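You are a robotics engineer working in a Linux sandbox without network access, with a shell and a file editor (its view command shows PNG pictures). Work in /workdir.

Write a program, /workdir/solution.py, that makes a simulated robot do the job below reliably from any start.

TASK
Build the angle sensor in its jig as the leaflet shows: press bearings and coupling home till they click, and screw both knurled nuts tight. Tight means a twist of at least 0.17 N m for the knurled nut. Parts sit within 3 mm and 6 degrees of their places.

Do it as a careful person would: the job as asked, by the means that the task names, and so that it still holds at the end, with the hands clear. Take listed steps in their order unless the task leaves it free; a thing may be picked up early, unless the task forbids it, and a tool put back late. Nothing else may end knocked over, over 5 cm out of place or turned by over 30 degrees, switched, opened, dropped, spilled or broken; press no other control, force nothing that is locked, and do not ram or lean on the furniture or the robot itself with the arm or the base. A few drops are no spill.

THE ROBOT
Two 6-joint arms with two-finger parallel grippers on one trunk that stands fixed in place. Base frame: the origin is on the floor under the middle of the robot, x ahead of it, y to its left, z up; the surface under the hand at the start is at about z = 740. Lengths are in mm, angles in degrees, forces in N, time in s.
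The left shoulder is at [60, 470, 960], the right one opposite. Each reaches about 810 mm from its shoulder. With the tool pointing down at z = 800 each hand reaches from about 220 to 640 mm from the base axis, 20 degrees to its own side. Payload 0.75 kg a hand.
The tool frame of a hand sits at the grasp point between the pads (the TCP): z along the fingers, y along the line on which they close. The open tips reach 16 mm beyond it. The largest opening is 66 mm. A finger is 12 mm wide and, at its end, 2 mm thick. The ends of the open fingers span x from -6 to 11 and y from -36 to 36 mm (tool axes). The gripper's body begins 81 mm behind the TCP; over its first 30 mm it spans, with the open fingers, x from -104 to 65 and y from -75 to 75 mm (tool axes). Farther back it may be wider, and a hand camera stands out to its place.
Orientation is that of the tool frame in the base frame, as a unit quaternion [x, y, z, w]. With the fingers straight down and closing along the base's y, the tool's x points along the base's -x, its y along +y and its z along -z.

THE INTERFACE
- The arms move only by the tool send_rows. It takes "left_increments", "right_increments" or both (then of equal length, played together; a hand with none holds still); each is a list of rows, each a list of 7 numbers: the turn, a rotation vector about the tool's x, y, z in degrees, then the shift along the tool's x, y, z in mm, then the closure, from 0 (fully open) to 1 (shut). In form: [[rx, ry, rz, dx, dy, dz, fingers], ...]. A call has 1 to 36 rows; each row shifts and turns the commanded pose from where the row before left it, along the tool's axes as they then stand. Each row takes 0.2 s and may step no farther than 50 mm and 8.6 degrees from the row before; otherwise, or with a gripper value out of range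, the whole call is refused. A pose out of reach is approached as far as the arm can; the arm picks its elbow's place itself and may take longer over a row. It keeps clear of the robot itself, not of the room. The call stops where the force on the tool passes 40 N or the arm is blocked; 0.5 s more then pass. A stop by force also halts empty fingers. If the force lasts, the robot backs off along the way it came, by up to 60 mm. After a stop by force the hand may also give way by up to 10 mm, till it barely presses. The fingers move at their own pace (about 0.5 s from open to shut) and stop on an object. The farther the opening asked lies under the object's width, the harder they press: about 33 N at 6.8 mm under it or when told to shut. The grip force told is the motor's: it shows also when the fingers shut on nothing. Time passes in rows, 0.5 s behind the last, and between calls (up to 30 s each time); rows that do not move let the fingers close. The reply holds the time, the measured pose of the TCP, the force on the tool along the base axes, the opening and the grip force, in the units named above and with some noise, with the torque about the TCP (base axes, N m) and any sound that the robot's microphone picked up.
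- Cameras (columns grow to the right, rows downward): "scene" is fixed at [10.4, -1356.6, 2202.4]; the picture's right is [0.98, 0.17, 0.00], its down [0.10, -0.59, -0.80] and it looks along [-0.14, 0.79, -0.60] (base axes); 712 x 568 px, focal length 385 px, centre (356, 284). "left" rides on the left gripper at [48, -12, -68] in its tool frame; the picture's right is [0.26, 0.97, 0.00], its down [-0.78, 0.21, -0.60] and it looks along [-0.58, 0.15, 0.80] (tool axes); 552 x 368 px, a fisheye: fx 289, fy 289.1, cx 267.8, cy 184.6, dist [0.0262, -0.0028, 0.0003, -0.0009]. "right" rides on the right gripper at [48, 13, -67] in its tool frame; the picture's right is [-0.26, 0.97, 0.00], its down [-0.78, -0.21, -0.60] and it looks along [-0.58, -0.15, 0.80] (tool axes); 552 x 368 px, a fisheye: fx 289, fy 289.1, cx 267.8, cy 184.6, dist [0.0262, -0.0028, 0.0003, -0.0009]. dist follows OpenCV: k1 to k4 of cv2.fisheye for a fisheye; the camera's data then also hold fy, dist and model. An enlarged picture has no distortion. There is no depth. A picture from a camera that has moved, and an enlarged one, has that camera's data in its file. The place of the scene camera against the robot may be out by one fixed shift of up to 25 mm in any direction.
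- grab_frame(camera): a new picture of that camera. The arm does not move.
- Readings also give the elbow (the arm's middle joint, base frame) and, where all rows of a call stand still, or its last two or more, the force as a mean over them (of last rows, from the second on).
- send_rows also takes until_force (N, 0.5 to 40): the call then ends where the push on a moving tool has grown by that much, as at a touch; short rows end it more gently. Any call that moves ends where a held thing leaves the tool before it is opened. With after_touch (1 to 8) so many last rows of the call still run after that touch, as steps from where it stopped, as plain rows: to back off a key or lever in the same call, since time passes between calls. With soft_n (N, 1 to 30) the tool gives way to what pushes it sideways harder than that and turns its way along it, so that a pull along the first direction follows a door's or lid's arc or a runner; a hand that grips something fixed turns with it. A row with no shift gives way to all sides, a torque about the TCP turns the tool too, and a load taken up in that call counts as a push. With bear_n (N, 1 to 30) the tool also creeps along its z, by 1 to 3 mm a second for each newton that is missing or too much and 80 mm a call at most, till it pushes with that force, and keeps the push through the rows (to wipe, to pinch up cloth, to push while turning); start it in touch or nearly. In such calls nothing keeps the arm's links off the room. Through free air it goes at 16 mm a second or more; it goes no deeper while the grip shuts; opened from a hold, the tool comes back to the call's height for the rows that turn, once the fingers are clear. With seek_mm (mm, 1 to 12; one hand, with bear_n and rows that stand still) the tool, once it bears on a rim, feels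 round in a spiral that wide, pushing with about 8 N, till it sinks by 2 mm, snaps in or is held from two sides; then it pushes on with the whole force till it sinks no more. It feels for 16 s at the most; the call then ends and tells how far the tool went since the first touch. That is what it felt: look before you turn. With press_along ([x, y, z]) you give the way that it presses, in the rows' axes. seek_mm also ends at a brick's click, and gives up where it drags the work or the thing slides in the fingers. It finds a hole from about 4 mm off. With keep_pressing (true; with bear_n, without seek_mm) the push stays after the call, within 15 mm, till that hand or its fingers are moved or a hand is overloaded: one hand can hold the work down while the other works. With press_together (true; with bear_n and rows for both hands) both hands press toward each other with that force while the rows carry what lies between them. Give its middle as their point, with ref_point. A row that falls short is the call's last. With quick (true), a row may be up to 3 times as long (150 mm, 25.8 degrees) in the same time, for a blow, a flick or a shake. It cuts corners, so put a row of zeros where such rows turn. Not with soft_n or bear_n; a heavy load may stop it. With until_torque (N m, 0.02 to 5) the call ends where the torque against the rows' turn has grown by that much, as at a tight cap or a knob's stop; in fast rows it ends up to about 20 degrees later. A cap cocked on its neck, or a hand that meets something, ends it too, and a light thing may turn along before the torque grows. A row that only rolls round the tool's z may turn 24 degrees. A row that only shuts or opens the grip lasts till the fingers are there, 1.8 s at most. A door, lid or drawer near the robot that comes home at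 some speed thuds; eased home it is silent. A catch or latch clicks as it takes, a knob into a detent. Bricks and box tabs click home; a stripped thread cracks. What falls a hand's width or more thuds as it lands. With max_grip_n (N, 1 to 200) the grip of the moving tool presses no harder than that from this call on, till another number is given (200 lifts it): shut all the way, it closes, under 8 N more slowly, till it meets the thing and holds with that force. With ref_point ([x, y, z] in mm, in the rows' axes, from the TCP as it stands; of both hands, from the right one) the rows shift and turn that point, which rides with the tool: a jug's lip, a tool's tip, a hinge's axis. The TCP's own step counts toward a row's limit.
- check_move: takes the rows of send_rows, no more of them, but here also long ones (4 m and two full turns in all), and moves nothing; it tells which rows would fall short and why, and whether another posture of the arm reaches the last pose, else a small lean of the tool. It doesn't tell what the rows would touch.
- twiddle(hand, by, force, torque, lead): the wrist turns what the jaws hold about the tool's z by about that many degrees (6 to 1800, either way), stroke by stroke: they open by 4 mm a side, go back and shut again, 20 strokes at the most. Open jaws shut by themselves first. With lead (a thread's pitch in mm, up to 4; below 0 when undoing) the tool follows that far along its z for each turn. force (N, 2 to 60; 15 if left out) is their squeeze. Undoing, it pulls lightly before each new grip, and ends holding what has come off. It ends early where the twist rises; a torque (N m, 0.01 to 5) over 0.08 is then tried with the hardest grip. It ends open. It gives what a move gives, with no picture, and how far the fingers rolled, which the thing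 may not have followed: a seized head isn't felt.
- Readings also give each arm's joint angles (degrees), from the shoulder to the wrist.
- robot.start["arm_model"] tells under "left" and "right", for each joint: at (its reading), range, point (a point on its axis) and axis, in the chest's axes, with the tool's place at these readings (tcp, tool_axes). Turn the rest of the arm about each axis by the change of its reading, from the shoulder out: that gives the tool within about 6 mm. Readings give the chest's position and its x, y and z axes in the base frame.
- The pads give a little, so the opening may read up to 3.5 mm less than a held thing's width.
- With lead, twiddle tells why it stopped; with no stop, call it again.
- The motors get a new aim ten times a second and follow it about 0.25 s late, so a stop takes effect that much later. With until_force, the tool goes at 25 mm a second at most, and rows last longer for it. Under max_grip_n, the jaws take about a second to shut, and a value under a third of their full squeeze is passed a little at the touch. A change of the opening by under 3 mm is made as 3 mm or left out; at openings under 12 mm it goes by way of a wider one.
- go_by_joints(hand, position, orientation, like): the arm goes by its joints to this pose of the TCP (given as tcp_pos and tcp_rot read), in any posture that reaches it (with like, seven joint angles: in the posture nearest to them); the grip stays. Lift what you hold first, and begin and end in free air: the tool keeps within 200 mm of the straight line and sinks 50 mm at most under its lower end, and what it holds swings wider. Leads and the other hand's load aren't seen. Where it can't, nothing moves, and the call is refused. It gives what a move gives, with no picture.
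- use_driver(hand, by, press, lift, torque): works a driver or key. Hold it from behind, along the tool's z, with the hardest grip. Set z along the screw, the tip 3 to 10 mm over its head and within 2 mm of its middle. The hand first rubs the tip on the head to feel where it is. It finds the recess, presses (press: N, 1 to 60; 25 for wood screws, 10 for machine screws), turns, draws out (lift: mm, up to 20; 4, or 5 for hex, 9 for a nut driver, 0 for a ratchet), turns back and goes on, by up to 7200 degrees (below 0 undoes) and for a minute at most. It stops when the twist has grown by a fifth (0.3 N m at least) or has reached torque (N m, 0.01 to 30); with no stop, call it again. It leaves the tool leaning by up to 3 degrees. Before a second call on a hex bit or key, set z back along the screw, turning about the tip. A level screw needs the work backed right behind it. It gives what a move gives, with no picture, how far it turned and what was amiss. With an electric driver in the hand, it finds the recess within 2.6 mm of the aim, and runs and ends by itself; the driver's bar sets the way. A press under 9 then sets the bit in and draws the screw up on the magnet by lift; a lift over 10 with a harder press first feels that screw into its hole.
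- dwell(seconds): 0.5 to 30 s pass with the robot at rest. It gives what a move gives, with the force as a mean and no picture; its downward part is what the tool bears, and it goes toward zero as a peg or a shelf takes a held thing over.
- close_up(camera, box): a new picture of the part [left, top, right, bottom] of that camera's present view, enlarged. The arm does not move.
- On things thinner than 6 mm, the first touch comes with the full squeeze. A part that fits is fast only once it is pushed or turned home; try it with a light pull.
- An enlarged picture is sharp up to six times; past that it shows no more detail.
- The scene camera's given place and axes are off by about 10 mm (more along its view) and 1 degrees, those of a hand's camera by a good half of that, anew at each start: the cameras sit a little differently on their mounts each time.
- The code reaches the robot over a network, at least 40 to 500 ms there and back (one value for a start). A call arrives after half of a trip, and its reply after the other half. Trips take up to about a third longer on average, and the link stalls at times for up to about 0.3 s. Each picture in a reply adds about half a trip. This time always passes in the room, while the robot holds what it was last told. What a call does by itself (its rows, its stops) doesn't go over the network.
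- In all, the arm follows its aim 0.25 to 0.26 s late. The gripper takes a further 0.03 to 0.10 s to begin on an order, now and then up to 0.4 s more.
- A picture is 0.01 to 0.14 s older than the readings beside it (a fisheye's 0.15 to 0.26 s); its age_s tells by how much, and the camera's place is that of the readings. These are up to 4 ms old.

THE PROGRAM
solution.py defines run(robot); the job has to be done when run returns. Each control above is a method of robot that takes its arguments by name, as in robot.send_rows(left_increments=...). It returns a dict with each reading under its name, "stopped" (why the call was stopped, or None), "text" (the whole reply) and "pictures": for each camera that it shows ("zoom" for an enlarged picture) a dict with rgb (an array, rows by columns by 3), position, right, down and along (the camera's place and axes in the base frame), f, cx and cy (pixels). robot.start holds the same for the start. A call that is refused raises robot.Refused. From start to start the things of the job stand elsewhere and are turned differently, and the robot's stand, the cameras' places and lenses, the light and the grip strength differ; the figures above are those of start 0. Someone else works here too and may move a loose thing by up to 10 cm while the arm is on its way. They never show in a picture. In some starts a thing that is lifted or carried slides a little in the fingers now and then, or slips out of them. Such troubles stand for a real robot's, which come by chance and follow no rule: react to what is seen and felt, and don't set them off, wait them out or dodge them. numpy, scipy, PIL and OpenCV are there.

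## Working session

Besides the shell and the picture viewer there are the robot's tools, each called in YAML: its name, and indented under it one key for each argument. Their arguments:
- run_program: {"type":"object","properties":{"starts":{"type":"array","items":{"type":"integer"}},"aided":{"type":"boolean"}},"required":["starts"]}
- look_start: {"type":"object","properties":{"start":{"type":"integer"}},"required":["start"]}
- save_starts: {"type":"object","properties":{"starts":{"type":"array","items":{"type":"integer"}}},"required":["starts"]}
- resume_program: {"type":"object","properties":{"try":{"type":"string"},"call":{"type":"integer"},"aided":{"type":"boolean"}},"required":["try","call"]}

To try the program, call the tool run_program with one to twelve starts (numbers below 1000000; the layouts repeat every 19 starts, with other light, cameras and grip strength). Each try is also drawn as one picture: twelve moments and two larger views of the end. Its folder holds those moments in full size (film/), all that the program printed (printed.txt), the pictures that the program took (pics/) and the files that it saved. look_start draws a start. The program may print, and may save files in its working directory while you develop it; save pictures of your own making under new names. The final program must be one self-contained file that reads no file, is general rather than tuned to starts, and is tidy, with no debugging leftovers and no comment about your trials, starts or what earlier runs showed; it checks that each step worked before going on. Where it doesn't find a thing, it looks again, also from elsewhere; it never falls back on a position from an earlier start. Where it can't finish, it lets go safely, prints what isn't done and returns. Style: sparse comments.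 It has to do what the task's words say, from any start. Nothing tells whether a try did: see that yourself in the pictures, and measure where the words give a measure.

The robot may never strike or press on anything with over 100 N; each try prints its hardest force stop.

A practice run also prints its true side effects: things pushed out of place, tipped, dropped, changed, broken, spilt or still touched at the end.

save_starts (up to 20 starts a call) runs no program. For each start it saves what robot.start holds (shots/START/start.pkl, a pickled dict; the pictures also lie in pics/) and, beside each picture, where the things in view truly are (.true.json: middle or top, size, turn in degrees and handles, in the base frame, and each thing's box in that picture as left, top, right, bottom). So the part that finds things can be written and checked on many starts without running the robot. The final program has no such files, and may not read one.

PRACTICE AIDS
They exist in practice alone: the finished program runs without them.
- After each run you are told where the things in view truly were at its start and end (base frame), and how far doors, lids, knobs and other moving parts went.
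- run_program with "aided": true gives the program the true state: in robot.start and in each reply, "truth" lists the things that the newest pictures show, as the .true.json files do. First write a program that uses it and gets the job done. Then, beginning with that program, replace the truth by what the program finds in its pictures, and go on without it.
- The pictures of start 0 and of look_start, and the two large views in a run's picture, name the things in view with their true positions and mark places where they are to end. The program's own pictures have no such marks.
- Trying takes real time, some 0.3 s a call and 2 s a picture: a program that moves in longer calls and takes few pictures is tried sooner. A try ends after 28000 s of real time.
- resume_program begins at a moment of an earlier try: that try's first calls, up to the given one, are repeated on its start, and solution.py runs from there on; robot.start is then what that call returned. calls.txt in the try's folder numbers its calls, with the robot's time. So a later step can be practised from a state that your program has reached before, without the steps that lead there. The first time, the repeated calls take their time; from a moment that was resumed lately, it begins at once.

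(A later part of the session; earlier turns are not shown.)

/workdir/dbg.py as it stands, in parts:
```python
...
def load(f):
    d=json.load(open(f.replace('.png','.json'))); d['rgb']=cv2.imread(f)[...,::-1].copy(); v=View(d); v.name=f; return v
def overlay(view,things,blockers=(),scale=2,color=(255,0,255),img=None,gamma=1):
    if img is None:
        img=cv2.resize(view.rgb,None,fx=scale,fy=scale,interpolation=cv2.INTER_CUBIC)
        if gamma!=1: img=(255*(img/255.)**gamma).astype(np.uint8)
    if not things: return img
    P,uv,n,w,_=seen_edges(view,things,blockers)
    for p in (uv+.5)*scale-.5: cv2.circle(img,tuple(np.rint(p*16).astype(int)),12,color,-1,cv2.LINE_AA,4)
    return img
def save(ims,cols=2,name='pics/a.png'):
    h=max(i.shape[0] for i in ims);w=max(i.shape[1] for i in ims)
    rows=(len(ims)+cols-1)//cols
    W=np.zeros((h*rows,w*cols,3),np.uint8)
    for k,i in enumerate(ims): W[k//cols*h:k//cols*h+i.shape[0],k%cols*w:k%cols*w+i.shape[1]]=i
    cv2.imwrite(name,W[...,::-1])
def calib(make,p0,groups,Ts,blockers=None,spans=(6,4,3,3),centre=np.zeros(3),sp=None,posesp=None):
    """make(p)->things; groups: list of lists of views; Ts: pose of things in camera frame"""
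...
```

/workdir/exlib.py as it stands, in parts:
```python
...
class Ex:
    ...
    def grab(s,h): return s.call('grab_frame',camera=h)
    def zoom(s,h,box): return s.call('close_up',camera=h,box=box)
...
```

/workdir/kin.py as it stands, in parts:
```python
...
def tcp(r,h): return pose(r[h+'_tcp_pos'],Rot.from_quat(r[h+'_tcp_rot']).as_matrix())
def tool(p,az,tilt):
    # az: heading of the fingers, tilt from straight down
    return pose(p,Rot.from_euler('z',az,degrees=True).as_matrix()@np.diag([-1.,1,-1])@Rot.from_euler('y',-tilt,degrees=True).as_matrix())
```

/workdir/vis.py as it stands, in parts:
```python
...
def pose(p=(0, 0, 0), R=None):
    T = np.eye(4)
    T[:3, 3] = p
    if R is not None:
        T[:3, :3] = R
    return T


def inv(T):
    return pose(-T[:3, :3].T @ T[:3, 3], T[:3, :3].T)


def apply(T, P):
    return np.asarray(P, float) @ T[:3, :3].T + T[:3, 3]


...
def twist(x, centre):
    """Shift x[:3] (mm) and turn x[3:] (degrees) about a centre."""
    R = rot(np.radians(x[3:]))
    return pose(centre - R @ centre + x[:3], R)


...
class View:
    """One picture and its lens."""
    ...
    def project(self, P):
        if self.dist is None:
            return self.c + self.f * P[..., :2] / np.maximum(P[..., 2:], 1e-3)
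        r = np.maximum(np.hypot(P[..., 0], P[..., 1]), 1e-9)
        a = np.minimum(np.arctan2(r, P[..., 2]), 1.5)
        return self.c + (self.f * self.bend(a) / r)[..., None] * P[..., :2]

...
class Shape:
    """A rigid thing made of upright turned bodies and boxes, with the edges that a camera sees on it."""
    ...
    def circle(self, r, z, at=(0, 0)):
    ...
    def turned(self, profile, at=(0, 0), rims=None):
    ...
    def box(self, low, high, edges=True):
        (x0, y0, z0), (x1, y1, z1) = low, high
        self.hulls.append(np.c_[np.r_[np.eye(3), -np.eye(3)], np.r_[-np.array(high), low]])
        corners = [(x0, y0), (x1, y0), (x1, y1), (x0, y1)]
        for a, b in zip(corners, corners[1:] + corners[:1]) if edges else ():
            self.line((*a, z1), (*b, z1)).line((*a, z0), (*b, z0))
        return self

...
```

View /workdir/pics/a.png

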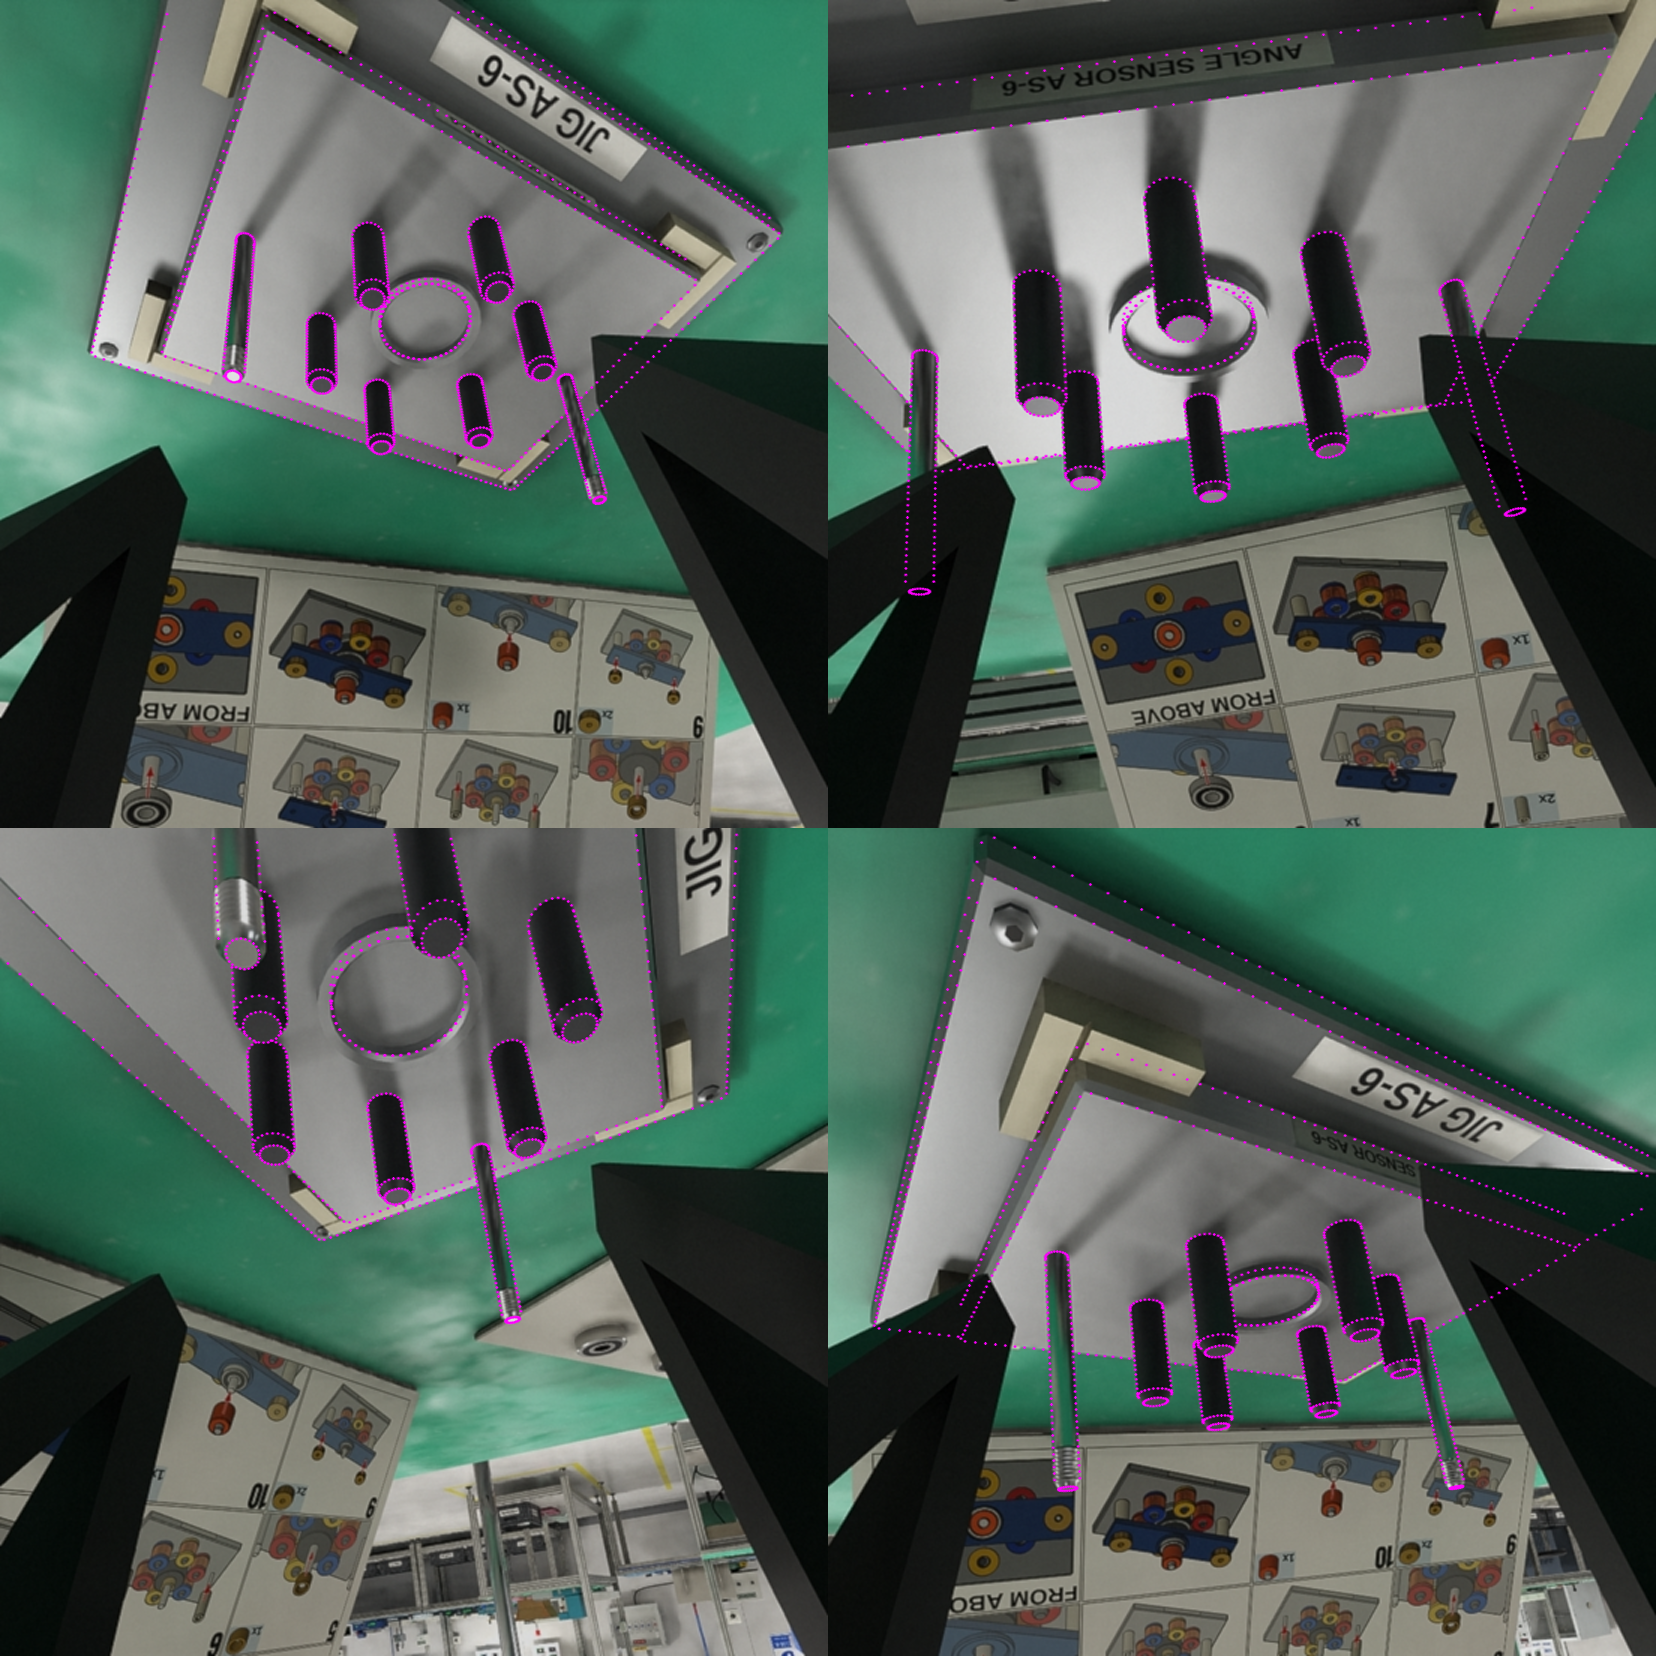

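```bash
cd /workdir; cat > c2.py <<'EOF'
from dbg import *
def make(p):
    s=Shape(); Z=758
    s.box((-p['bx'],-p['by'],p['zt']),(p['bx'],p['by'],p['zb']))
    s.box((-p['px'],-p['py'],p['zb']),(p['px'],p['py'],Z))
    for a in np.radians(np.arange(0,360,60)):
        s.turned([(p['pr'],Z),(p['pr'],p['pz']-p['pc']),(p['pt'],p['pz'])],(p['R']*np.cos(a),p['R']*np.sin(a)))
    for y in(-65,65): s.turned([(p['sr'],Z),(p['sr'],p['sz']-1.5),(p['st'],p['sz'])],(0,y),rims=(0,2))
    s.turned([(p['ro'],Z),(p['ro'],p['rz'])]).circle(p['ri'],p['rz'])
    for i in(-1,1):
      for j in(-1,1):
        for (xa,xb,ya,yb) in ((p['kx'],p['kx']+p['kw'],p['ky0'],p['ky']),(p['kx0'],p['kx']+p['kw'],p['ky'],p['ky']+p['kw'])):
            s.box((min(i*xa,i*xb),min(j*ya,j*yb),p['zb']),(max(i*xa,i*xb),max(j*ya,j*yb),p['kz']))
    return [(s,np.eye(4))]
fs=sorted(glob.glob('runs/004_start0/pics/*.png'))[-24:]
G=[[load(fs[i]),load(fs[i+1])] for i in range(0,24,2)]
p,Ts=pickle.load(open('c1.pkl','rb')); Ts=[T@pose((0,0,2)) for T in Ts]
p.update(zt=740,zb=748,pz=788.4,sz=818.2,ro=19.5,ri=16.5,rz=762,kx=57,kw=8,ky=79,ky0=54,kx0=32,kz=755,px=56,py=78)
c=np.array([0,0,770.])
p,Ts=calib(make,p,G,Ts,centre=c,spans=(10,6,4,3,3))
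p,Ts=calib(make,p,[g[1:] for g in G],Ts,centre=c,spans=(3,3))
pickle.dump((p,Ts),open('c2.pkl','wb'))
for df in (.99,.995,1.005,1.01):
    for g in G: g[1].f*=df
    print(df,end=' ');calib(make,p,[g[1:] for g in G],Ts,centre=c,spans=(4,3,3))
    for g in G: g[1].f/=df
save([overlay(G[i][1],[(s,Ts[i]@B) for s,B in make(p)],scale=2,gamma=.7)[a:a+600,b:b+800] for i,a,b in ((6,0,150),(9,100,100),(10,50,200),(11,50,50))])
EOF
time python3 c2.py
```

```text
bx=77.55(0.05) by=99.87(0.05) zt=742.01(0.11) zb=746.03(0.05) px=55.39(0.04) py=77.78(0.05) pr=4.91(0.01) pz=788.45(0.04) pc=2.32(0.04) pt=3.50(0.02) R=36.52(0.02) sr=2.78(0.02) sz=818.19(0.08) st=2.00(0.04) ro=16.79(0.04) ri=17.09(0.05) rz=759.30(0.05) kx=58.64(0.06) kw=6.70(0.05) ky=81.00(0.06) ky0=57.06(0.10) kx0=34.80(0.09) kz=754.24(0.05) share 0.63 rms 0.43
bx=77.58(0.06) by=99.83(0.06) zt=742.01(0.12) zb=746.00(0.06) px=55.35(0.04) py=77.74(0.05) pr=4.93(0.01) pz=788.46(0.05) pc=2.32(0.05) pt=3.50(0.02) R=36.52(0.02) sr=2.81(0.02) sz=818.21(0.10) st=2.00(0.05) ro=16.85(0.04) ri=17.10(0.05) rz=759.04(0.06) kx=58.61(0.07) kw=6.70(0.06) ky=80.95(0.06) ky0=57.02(0.12) kx0=34.78(0.11) kz=754.20(0.06) share 0.64 rms 0.40
0.99 bx=77.47(0.06) by=99.73(0.06) zt=742.20(0.12) zb=746.20(0.06) px=55.25(0.04) py=77.74(0.05) pr=4.93(0.01) pz=788.37(0.05) pc=2.31(0.05) pt=3.50(0.02) R=36.51(0.02) sr=2.85(0.02) sz=818.18(0.10) st=2.00(0.05) ro=15.72(0.04) ri=15.67(0.04) rz=760.48(0.05) kx=58.62(0.07) kw=6.69(0.06) ky=80.85(0.07) ky0=56.94(0.13) kx0=34.77(0.11) kz=754.32(0.06) share 0.65 rms 0.41
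0.995 bx=77.55(0.06) by=99.78(0.06) zt=742.09(0.12) zb=746.09(0.06) px=55.30(0.04) py=77.74(0.05) pr=4.93(0.01) pz=788.41(0.05) pc=2.32(0.05) pt=3.50(0.02) R=36.51(0.02) sr=2.83(0.02) sz=818.19(0.10) st=2.00(0.05) ro=16.85(0.04) ri=17.09(0.05) rz=758.99(0.06) kx=58.61(0.07) kw=6.70(0.06) ky=80.90(0.06) ky0=57.00(0.12) kx0=34.78(0.11) kz=754.25(0.06) share 0.64 rms 0.41
1.005 bx=77.67(0.06) by=99.87(0.06) zt=741.96(0.12) zb=745.91(0.06) px=55.40(0.04) py=77.74(0.05) pr=4.93(0.01) pz=788.50(0.05) pc=2.32(0.05) pt=3.51(0.02) R=36.53(0.02) sr=2.77(0.02) sz=818.23(0.10) st=1.99(0.05) ro=16.88(0.04) ri=17.13(0.05) rz=759.08(0.06) kx=58.62(0.07) kw=6.72(0.06) ky=80.99(0.06) ky0=57.05(0.12) kx0=34.79(0.11) kz=754.14(0.06) share 0.64 rms 0.41
1.01 bx=77.69(0.06) by=99.88(0.06) zt=741.89(0.12) zb=745.86(0.06) px=55.44(0.04) py=77.74(0.05) pr=4.93(0.01) pz=788.54(0.05) pc=2.32(0.05) pt=3.51(0.02) R=36.53(0.02) sr=2.75(0.02) sz=818.24(0.10) st=1.99(0.05) ro=16.88(0.04) ri=17.15(0.05) rz=759.12(0.06) kx=58.61(0.07) kw=6.72(0.06) ky=81.04(0.07) ky0=57.08(0.12) kx0=34.79(0.11) kz=754.09(0.06) share 0.64 rms 0.43
real	0m9.396s
user	0m13.006s
sys	0m0.221s
```

View /workdir/pics/a.png

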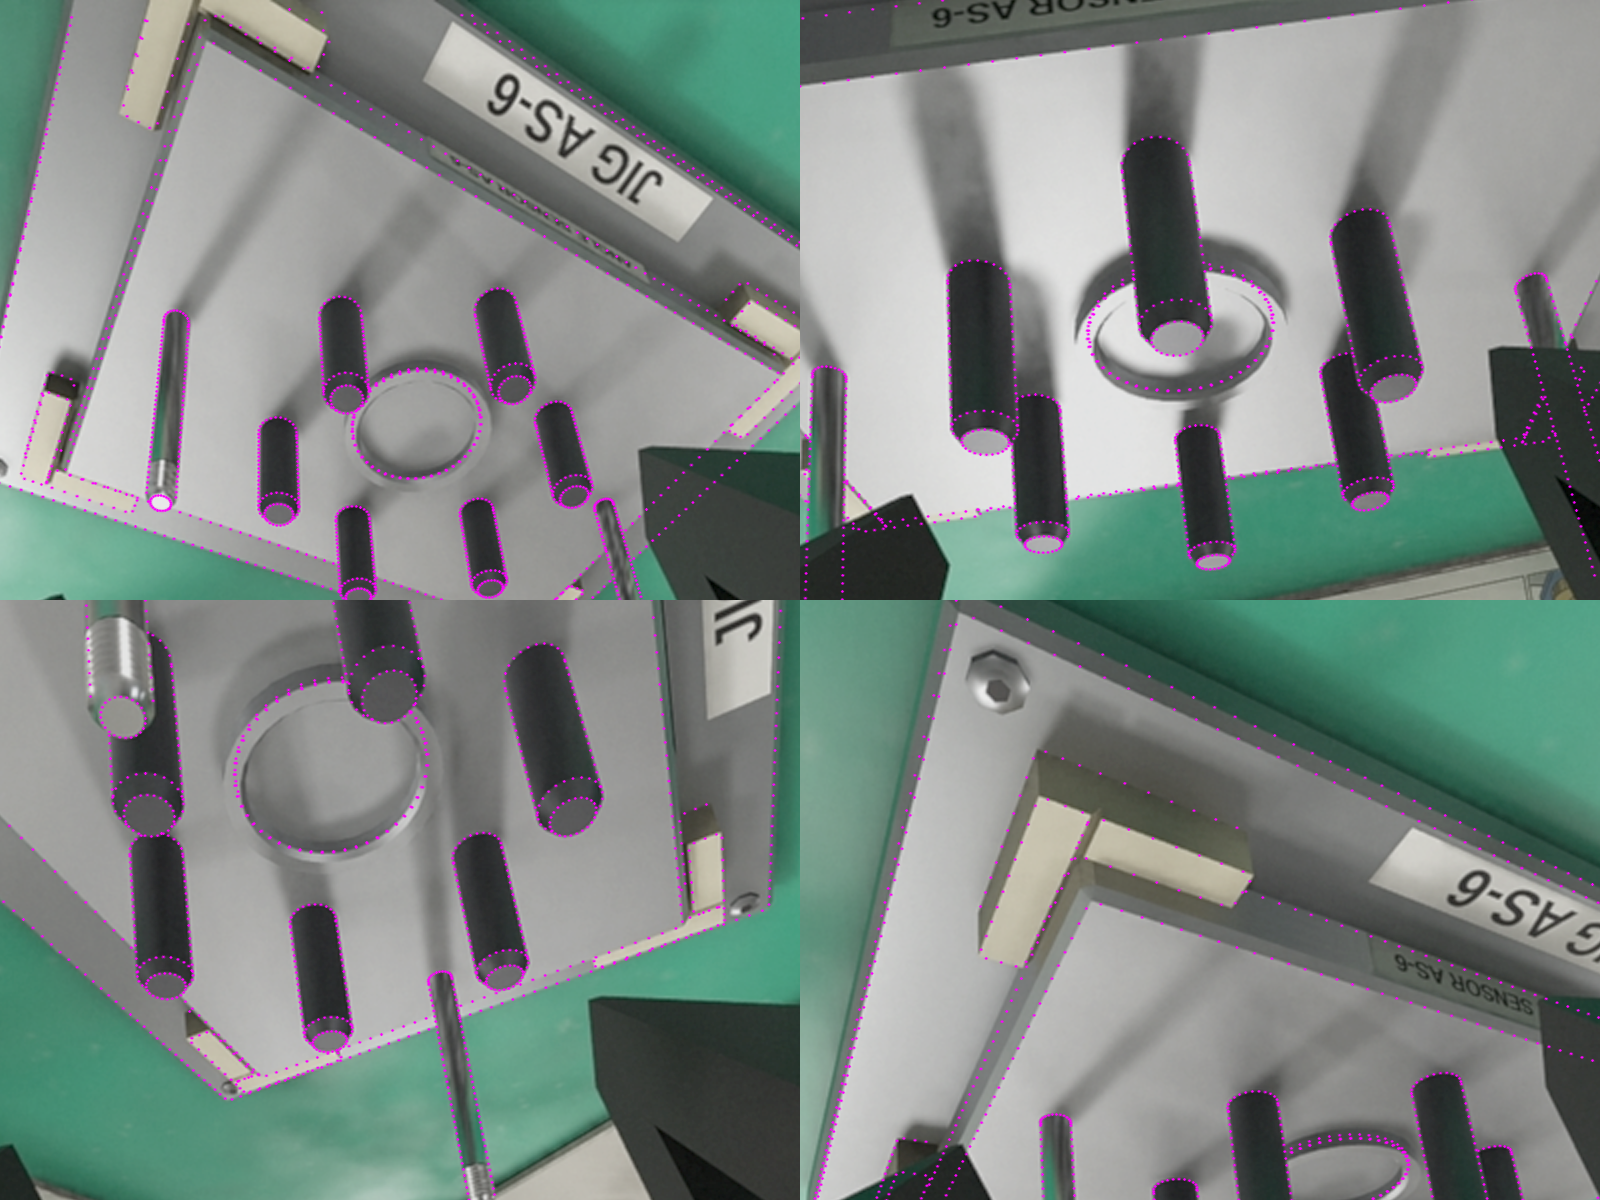

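```bash
cd /workdir; cat > ex3.py <<'EOF'
def run(robot):
    e=Ex(robot)
    def go(h,p,az,t,**k):
        T=tool(p,az,t); return e.go(h,p,T[:3,:3],**k)
    def look(h,P,d,az,t,**k):
        # camera axis through P at distance d
        T=tool((0,0,0),az,t); R=T[:3,:3]; s=-1 if h=='left' else 1
        cam=np.array([48,12.5*s,-68]); al=np.array([-.58,-.15*s,.8]); dn=np.array([-.78,-.21*s,-.6])
        v=al-.3*dn; v/=np.linalg.norm(v)
        p=np.array(P)-R@(cam+d*v); return go(h,p,az,t,hold=4,**k)
    try:
        for h,y in (('left',1),('right',-1)):
            go(h,[380,300*y,900],-20*y,10)
            for g in (0,.3,.6,.9):
                go(h,[380,300*y,900],-20*y,10,g=g,hold=5); e.grab(h); e.zoom(h,[100,60,460,330])
            e.g[h]=0
        h='left'
        for P,d,az,t in (([440,280,755],260,-20,0),([440,280,755],220,30,15),([440,280,755],200,-60,15),([420,280,755],190,0,30),([500,310,750],150,10,20),([531,289,750],140,-30,30)):
            look(h,P,d,az,t); e.grab(h); e.zoom(h,[150,0,390,220])
        e.zoom(h,[220,50,320,150])
        go(h,[350,250,950],-20,0)
        h='right'
        for P,d,az,t in (([565,-297,760],300,20,0),([565,-297,760],260,-20,10),([565,-297,760],260,60,15),([500,-290,755],170,20,15),([500,-290,755],160,20,35),([520,-370,755],160,0,30),([630,-270,755],190,10,15),([630,-270,755],180,50,25),([543,-230,780],170,0,35)):
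            look(h,P,d,az,t); e.grab(h); e.zoom(h,[150,0,390,220])
        # the left gripper from outside
        go('left',[500,40,850],-44,35,g=.6,hold=4); e.grab('left'); e.zoom('left',[130,0,410,280])
        for P,d,az,t in (([470,70,860],280,60,45),([470,70,860],300,100,45),([470,70,870],300,80,20)):
            look(h,P,d,az,t); e.grab(h); e.zoom(h,[150,0,390,220])
    finally:
        e.save()
EOF
cat kin.py exlib.py ex3.py > solution.py
```

```text
(no output)
```

run_program:
  starts: [0]

```text
start 0: the program ran to its end; ended at 88 s after 85 calls; force stops 0; side effects: none; picture: runs/005_start0/film.png
truly, at the start (base frame, mm): red coil middle [402.0, 259.0, 759.0], turned -60.0 degrees; yellow coil middle [421.0, 349.0, 759.0], turned -60.0 degrees; blue coil middle [368.0, 318.0, 759.0], turned -60.0 degrees; red coil middle [490.0, 232.0, 759.0], turned -60.0 degrees; yellow coil middle [437.0, 201.0, 759.0], turned -60.0 degrees; blue coil middle [456.0, 291.0, 759.0], turned -60.0 degrees; sensor rotor middle [543.0, -230.0, 784.0], turned -68.0 degrees; brass collar middle [497.0, -303.0, 751.0], turned -68.0 degrees; bearing bridge middle [635.0, -268.0, 752.0], turned -68.0 degrees; white pillar middle [581.0, -323.0, 767.0], turned -68.0 degrees; white pillar middle [602.0, -373.0, 767.0], turned -68.0 degrees; knurled nut middle [517.0, -351.0, 753.0], turned -68.0 degrees; ball bearing middle [531.0, 289.0, 750.0], turned -60.0 degrees; knurled nut middle [539.0, -403.0, 753.0], turned -68.0 degrees; shaft coupling middle [475.0, -249.0, 759.0], turned -68.0 degrees; rotor parts holder middle [565.0, -297.0, 748.0], turned -68.0 degrees
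truly, at the end (base frame, mm): red coil middle [402.0, 259.0, 759.0], turned -60.0 degrees; yellow coil middle [421.0, 349.0, 759.0], turned -60.0 degrees; yellow coil middle [437.0, 201.0, 759.0], turned -60.0 degrees; blue coil middle [456.0, 291.0, 759.0], turned -60.0 degrees; sensor rotor middle [543.0, -230.0, 784.0], turned -68.0 degrees; brass collar middle [497.0, -303.0, 751.0], turned -68.0 degrees; bearing bridge middle [635.0, -268.0, 752.0], turned -68.0 degrees; white pillar middle [581.0, -323.0, 767.0], turned -68.0 degrees; white pillar middle [602.0, -373.0, 767.0], turned -68.0 degrees; knurled nut middle [517.0, -351.0, 753.0], turned -68.0 degrees; knurled nut middle [539.0, -403.0, 753.0], turned -68.0 degrees; shaft coupling middle [475.0, -249.0, 759.0], turned -68.0 degrees; stator plate middle [540.0, 0.0, 784.0], turned -90.0 degrees; coil holder middle [452.0, 289.0, 743.0], turned -60.0 degrees; leaflet middle [798.0, 129.0, 873.0], turned -78.0 degrees; rotor parts holder middle [565.0, -297.0, 748.0], turned -68.0 degrees
91 882.53] err [ 1.47 -2.41  5.57] rot [-1.12 -0.3   0.25] F [-0.2, 0.0, 2.5] w 65.9 0.0 None real 1.1
left t 33.2 cmd [411.99 320.14 866.1 ] err [-0.99 -1.54  1.7 ] rot [-0.75  0.03 -0.02] F [-3.2, 0.3, 0.1] w 65.9 0.1 None real 1.6
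left t 37.1 cmd [351.71 276.65 843.21] err [ 3.39 -4.15  6.19] rot [-1.22 -0.74 -0.33] F [-0.3, 0.0, 1.2] w 65.9 0.0 None real 1.4
left t 40.0 cmd [473.8  305.37 817.95] err [-2.5  -2.97  3.95] rot [-0.86 -0.08 -0.48] F [-4.1, 0.9, 0.8] w 65.9 0.0 None real 0.9
left t 43.0 cmd [505.06 304.93 805.82] err [ 0.24 -5.43  5.88] rot [-0.74 -0.09 -0.56] F [-0.3, -0.2, 0.6] w 65.9 0.0 None real 1.0
left t 46.2 cmd [350. 250. 950.] err [ -1.7   1.3 -10.6] rot [ 0.54  1.07 -0.04] F [0.5, 0.2, -2.3] w 65.9 0.1 None real 1.0
right t 49.0 cmd [ 512.3  -302.85  973.9 ] err [-1.6   0.65  2.2 ] rot [ 0.36 -0.05  0.04] F [-5.8, -1.5, -2.1] w 65.9 0.1 None real 1.1
right t 52.1 cmd [ 503.97 -265.01  926.99] err [-1.17  0.11 -7.19] rot [-0.28  0.97 -0.03] F [3.2, 2.1, 0.7] w 65.9 0.1 None real 1.0
right t 56.5 cmd [ 515.75 -363.93  920.4 ] err [-2.65  2.53 -5.  ] rot [0.07 0.97 0.02] F [-2.4, 0.1, -1.3] w 65.9 0.0 None real 1.6
right t 59.6 cmd [ 469.49 -299.32  841.44] err [2.61 0.12 5.66] rot [ 0.43 -0.33  0.14] F [1.4, 0.2, 1.6] w 65.9 0.0 None real 1.2
right t 62.0 cmd [ 451.41 -306.78  819.54] err [ 0.79 -0.02 -4.64] rot [-0.96  2.52  0.01] F [3.9, 2.1, -2.2] w 65.9 0.0 None real 0.8
right t 64.5 cmd [ 474.43 -369.15  823.77] err [-2.53  2.25 -2.67] rot [-0.67  2.23  0.29] F [0.7, -0.8, -1.5] w 65.9 0.0 None real 0.9
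right t 67.6 cmd [ 586.94 -274.19  857.88] err [ 1.96  0.99 -1.88] rot [-0.38  1.47 -0.19] F [-6.0, -1.2, -0.2] w 65.9 0.2 None real 1.2
right t 70.6 cmd [ 593.77 -309.26  841.71] err [ -0.97   2.46 -14.41] rot [-0.53  2.85  0.24] F [5.2, 1.2, -0.5] w 65.9 0.0 None real 1.2
right t 74.0 cmd [ 483.5  -228.32  850.33] err [  3.     1.82 -10.23] rot [-1.12  2.37  0.13] F [3.2, 1.4, -2.4] w 65.9 0.0 None real 1.3
left t 78.1 cmd [500.  40. 850.] err [-1.4  1.4  3. ] rot [-0.06  0.27 -0.01] F [-2.8, 2.5, 1.3] w 25.9 0.1 None real 1.6
right t 81.9 cmd [375.74 -71.54 966.22] err [  4.96  -0.96 -12.32] rot [-1.97  2.57 -0.32] F [0.0, 0.2, -2.4] w 65.9 0.0 None real 1.4
right t 85.0 cmd [ 490.26 -117.01  974.81] err [4.74 0.71 0.49] rot [-0.57  1.58  0.07] F [-6.2, -2.5, -0.6] w 65.9 0.0 None real 1.1
right t 87.9 cmd [ 436.55  -47.56 1053.38] err [ 8.75  1.36 -0.48] rot [-0.11  1.28  0.01] F [-6.4, -6.5, -4.0] w 65.9 0.0 None real 1.0
```

```bash
cd /workdir; python3 -c "
from dbg import *
fs=sorted(glob.glob('runs/005_start0/pics/*.png'))[3:]
print([f.split('/')[-1][:-4] for f in fs])
g=lambda f:overlay(load(f),None,scale=1.5,gamma=.45)
save([g(fs[i])[:620] for i in (1,5,9,13)])
"
```

```text
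['004_left', '005_zoom', '007_left', '008_zoom', '010_left', '011_zoom', '014_left', '015_zoom', '018_right', '019_zoom', '022_right', '023_zoom', '025_right', '026_zoom', '028_right', '029_zoom', '032_left', '033_zoom', '035_left', '036_zoom', '039_left', '040_zoom', '042_left', '043_zoom', '046_left', '047_zoom', '049_left', '050_zoom', '051_zoom', '055_right', '056_zoom', '059_right', '060_zoom', '062_right', '063_zoom', '066_right', '067_zoom', '069_right', '070_zoom', '072_right', '074_zoom', '076_right', '077_zoom', '080_right', '081_zoom', '083_right', '084_zoom', '087_left', '088_zoom', '090_right', '091_zoom', '094_right', '095_zoom', '097_right', '098_zoom']
```

View /workdir/pics/a.png

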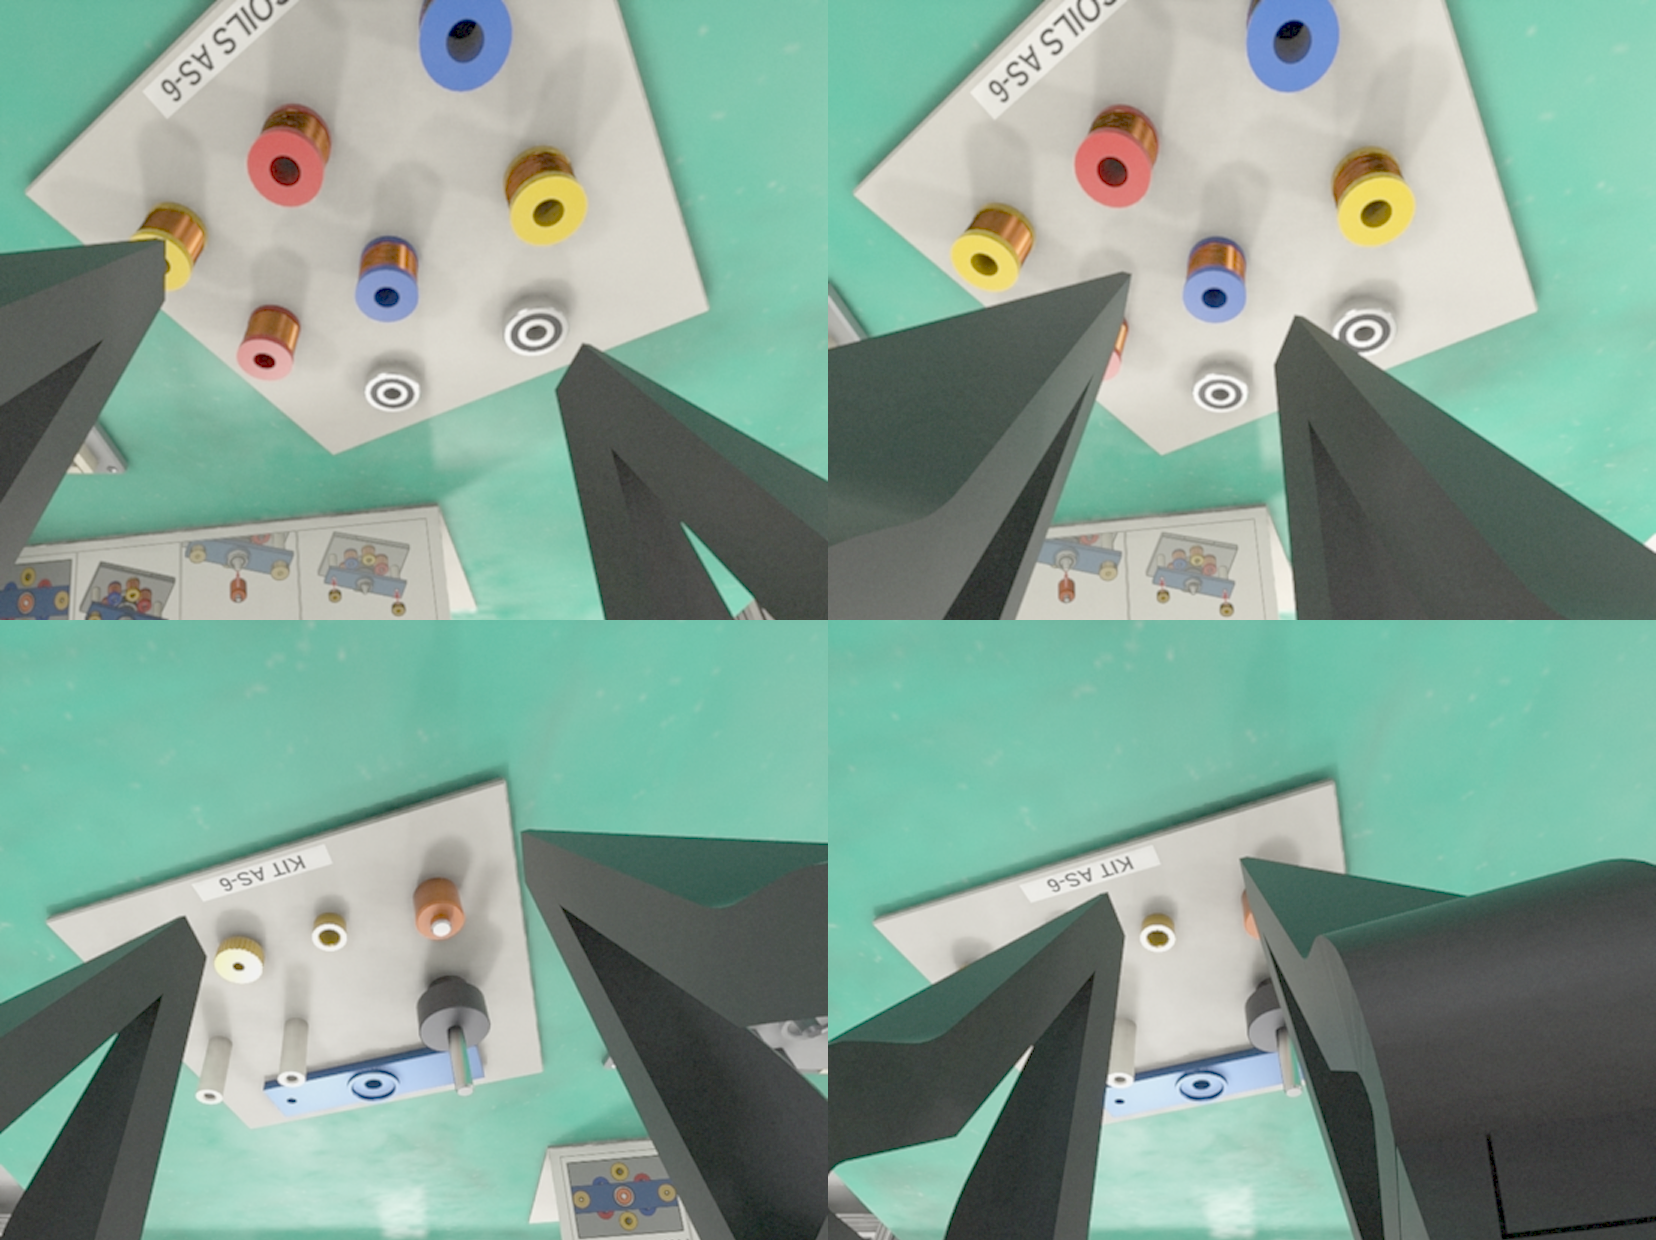

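```bash
cd /workdir; cat > c3.py <<'EOF'
from dbg import *
from kin import tcp
from scipy.optimize import least_squares
L=pickle.load(open('runs/005_start0/log.pkl','rb'))
def pics(L):
    out=[];last=None
    for n,kw,r,c in L:
        if 'left_tcp_pos' in r: last=r
        if n in('grab_frame','close_up'):
            h=kw['camera']; v=View(list(r['pictures'].values())[0]); v.hand=h; v.r=last; v.w=last[h+'_grip_width']; v.tcp=tcp(last,h); v.mount=inv(v.tcp)@v.read; out.append(v)
    return out
if __name__=='__main__':
  V=pics(L)
  obs=[(1,{-1:[(165,240),(164,300),(102,340),(0,252),(0,313),(0,550)],1:[(583,344),(556,390),(611,448),(828,482),(828,545),(606,620)]}),
     (5,{-1:[(302,273),(296,330),(265,375),(0,349),(120,505),(188,620)],1:[(467,316),(448,365),(481,420),(828,550),(740,620),(467,620)]}),
     (9,{-1:[(186,917-620),(206,957-620),(162,995-620),(0,1015-620),(0,1062-620),(168,620)],1:[(522,831-620),(526,880-620),(561,905-620),(828,843-620),(700,905-620),(700,620)]}),
     (13,{-1:[(1108-828,893-620),(1124-828,937-620),(1094-828,970-620),(0,1040-620),(945-828,1040-620),(1104-828,620)]})]
  def res(x):
    P=x[:9].reshape(3,3); E=x[9:18].reshape(3,3); out=[]
    for i,o in obs:
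        v=V[i]; M=twist(x[18:24] if v.hand=='left' else x[24:30],v.mount[:3,3])@v.mount
        for s,uv in o.items():
            uv=(np.array(uv)+.5)/1.5-.5
            f=lambda P:apply(inv(M),(P+[0,v.w/2,0])*[1,s,1])
            out.append((v.project(f(P))-uv[:3]).ravel())
            for k,a in enumerate((P[0]+[0,2,0],P[0],P[1])):
                q=v.project(f(np.array([a,E[k]]))); d=q[1]-q[0]; d/=np.linalg.norm(d); e=uv[3+k]-q[0]; out.append([.3*(d[0]*e[1]-d[1]*e[0])])
    out+=[(E[:,2]+30)*10,x[18:]/np.tile([4,4,4,.5,.5,.5],2),[(P[0,2]-16)*3,(P[0,0]+P[1,0])*3]]
    return np.concatenate(out)
  r=least_squares(res,np.r_[6,0,16,-6,0,16,0,0,0,24,14,-30,24,0,-30,-14,0,-30,np.zeros(12)],loss='soft_l1')
  print(r.x.reshape(-1,3)); print(r.fun); print(V[1].mount,V[9].mount)
EOF
python3 c3.py
```

```text
[[  4.43   0.3   16.  ]
 [ -4.41  -0.25  14.4 ]
 [ -1.64   1.95  -2.14]
 [ 13.41  22.56 -30.  ]
 [ 12.53   5.81 -30.  ]
 [-25.53   5.32 -30.  ]
 [ -7.59   0.56  10.9 ]
 [ -0.37   0.03  -0.55]
 [ -6.58   2.62 -11.92]
 [  0.08  -0.2    0.07]]
[ 0.18  0.32 -0.25 -0.04  0.52 -0.43 -0.08 -0.5   4.83 -0.53 -0.43  0.67 -0.04  0.8  -0.04  0.2   0.39 -1.68 -0.12  1.12 -1.39  0.15  0.16 -0.22 -0.06 -0.23 -0.25  0.38
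 -0.42 -1.11 -0.05  0.56  0.4  -0.14 -1.2  -0.53 -0.33 -0.05 -0.21  0.09  1.04  0.54 -1.19 -2.22 -2.16 -0.03  0.27 -0.37  0.33  0.26 -0.56  0.2  -0.25  0.14 -0.55 -0.1
  0.35 -1.32  0.89  0.82  0.98  0.25 -1.02  0.    0.   -0.   -1.9   0.14  2.72 -0.74  0.05 -1.1  -1.64  0.66 -2.98  0.15 -0.41  0.14  0.    0.07]
[[  0.26  -0.78  -0.58  47.47]
 [  0.97   0.21   0.15 -12.58]
 [  0.    -0.6    0.8  -68.23]
 [  0.     0.     0.     1.  ]] [[ -0.26  -0.78  -0.58  48.61]
 [  0.97  -0.21  -0.15  13.59]
 [  0.    -0.6    0.8  -66.71]
 [  0.     0.     0.     1.  ]]
```

```bash
cd /workdir; python3 -c "
from dbg import *
D='runs/005_start0/pics/'
g=lambda f:overlay(load(D+f+'.png'),None,scale=1.5,gamma=.5)
save([g(f) for f in ('091_zoom','095_zoom','090_right','094_right')])
"
```

```text
(no output)
```

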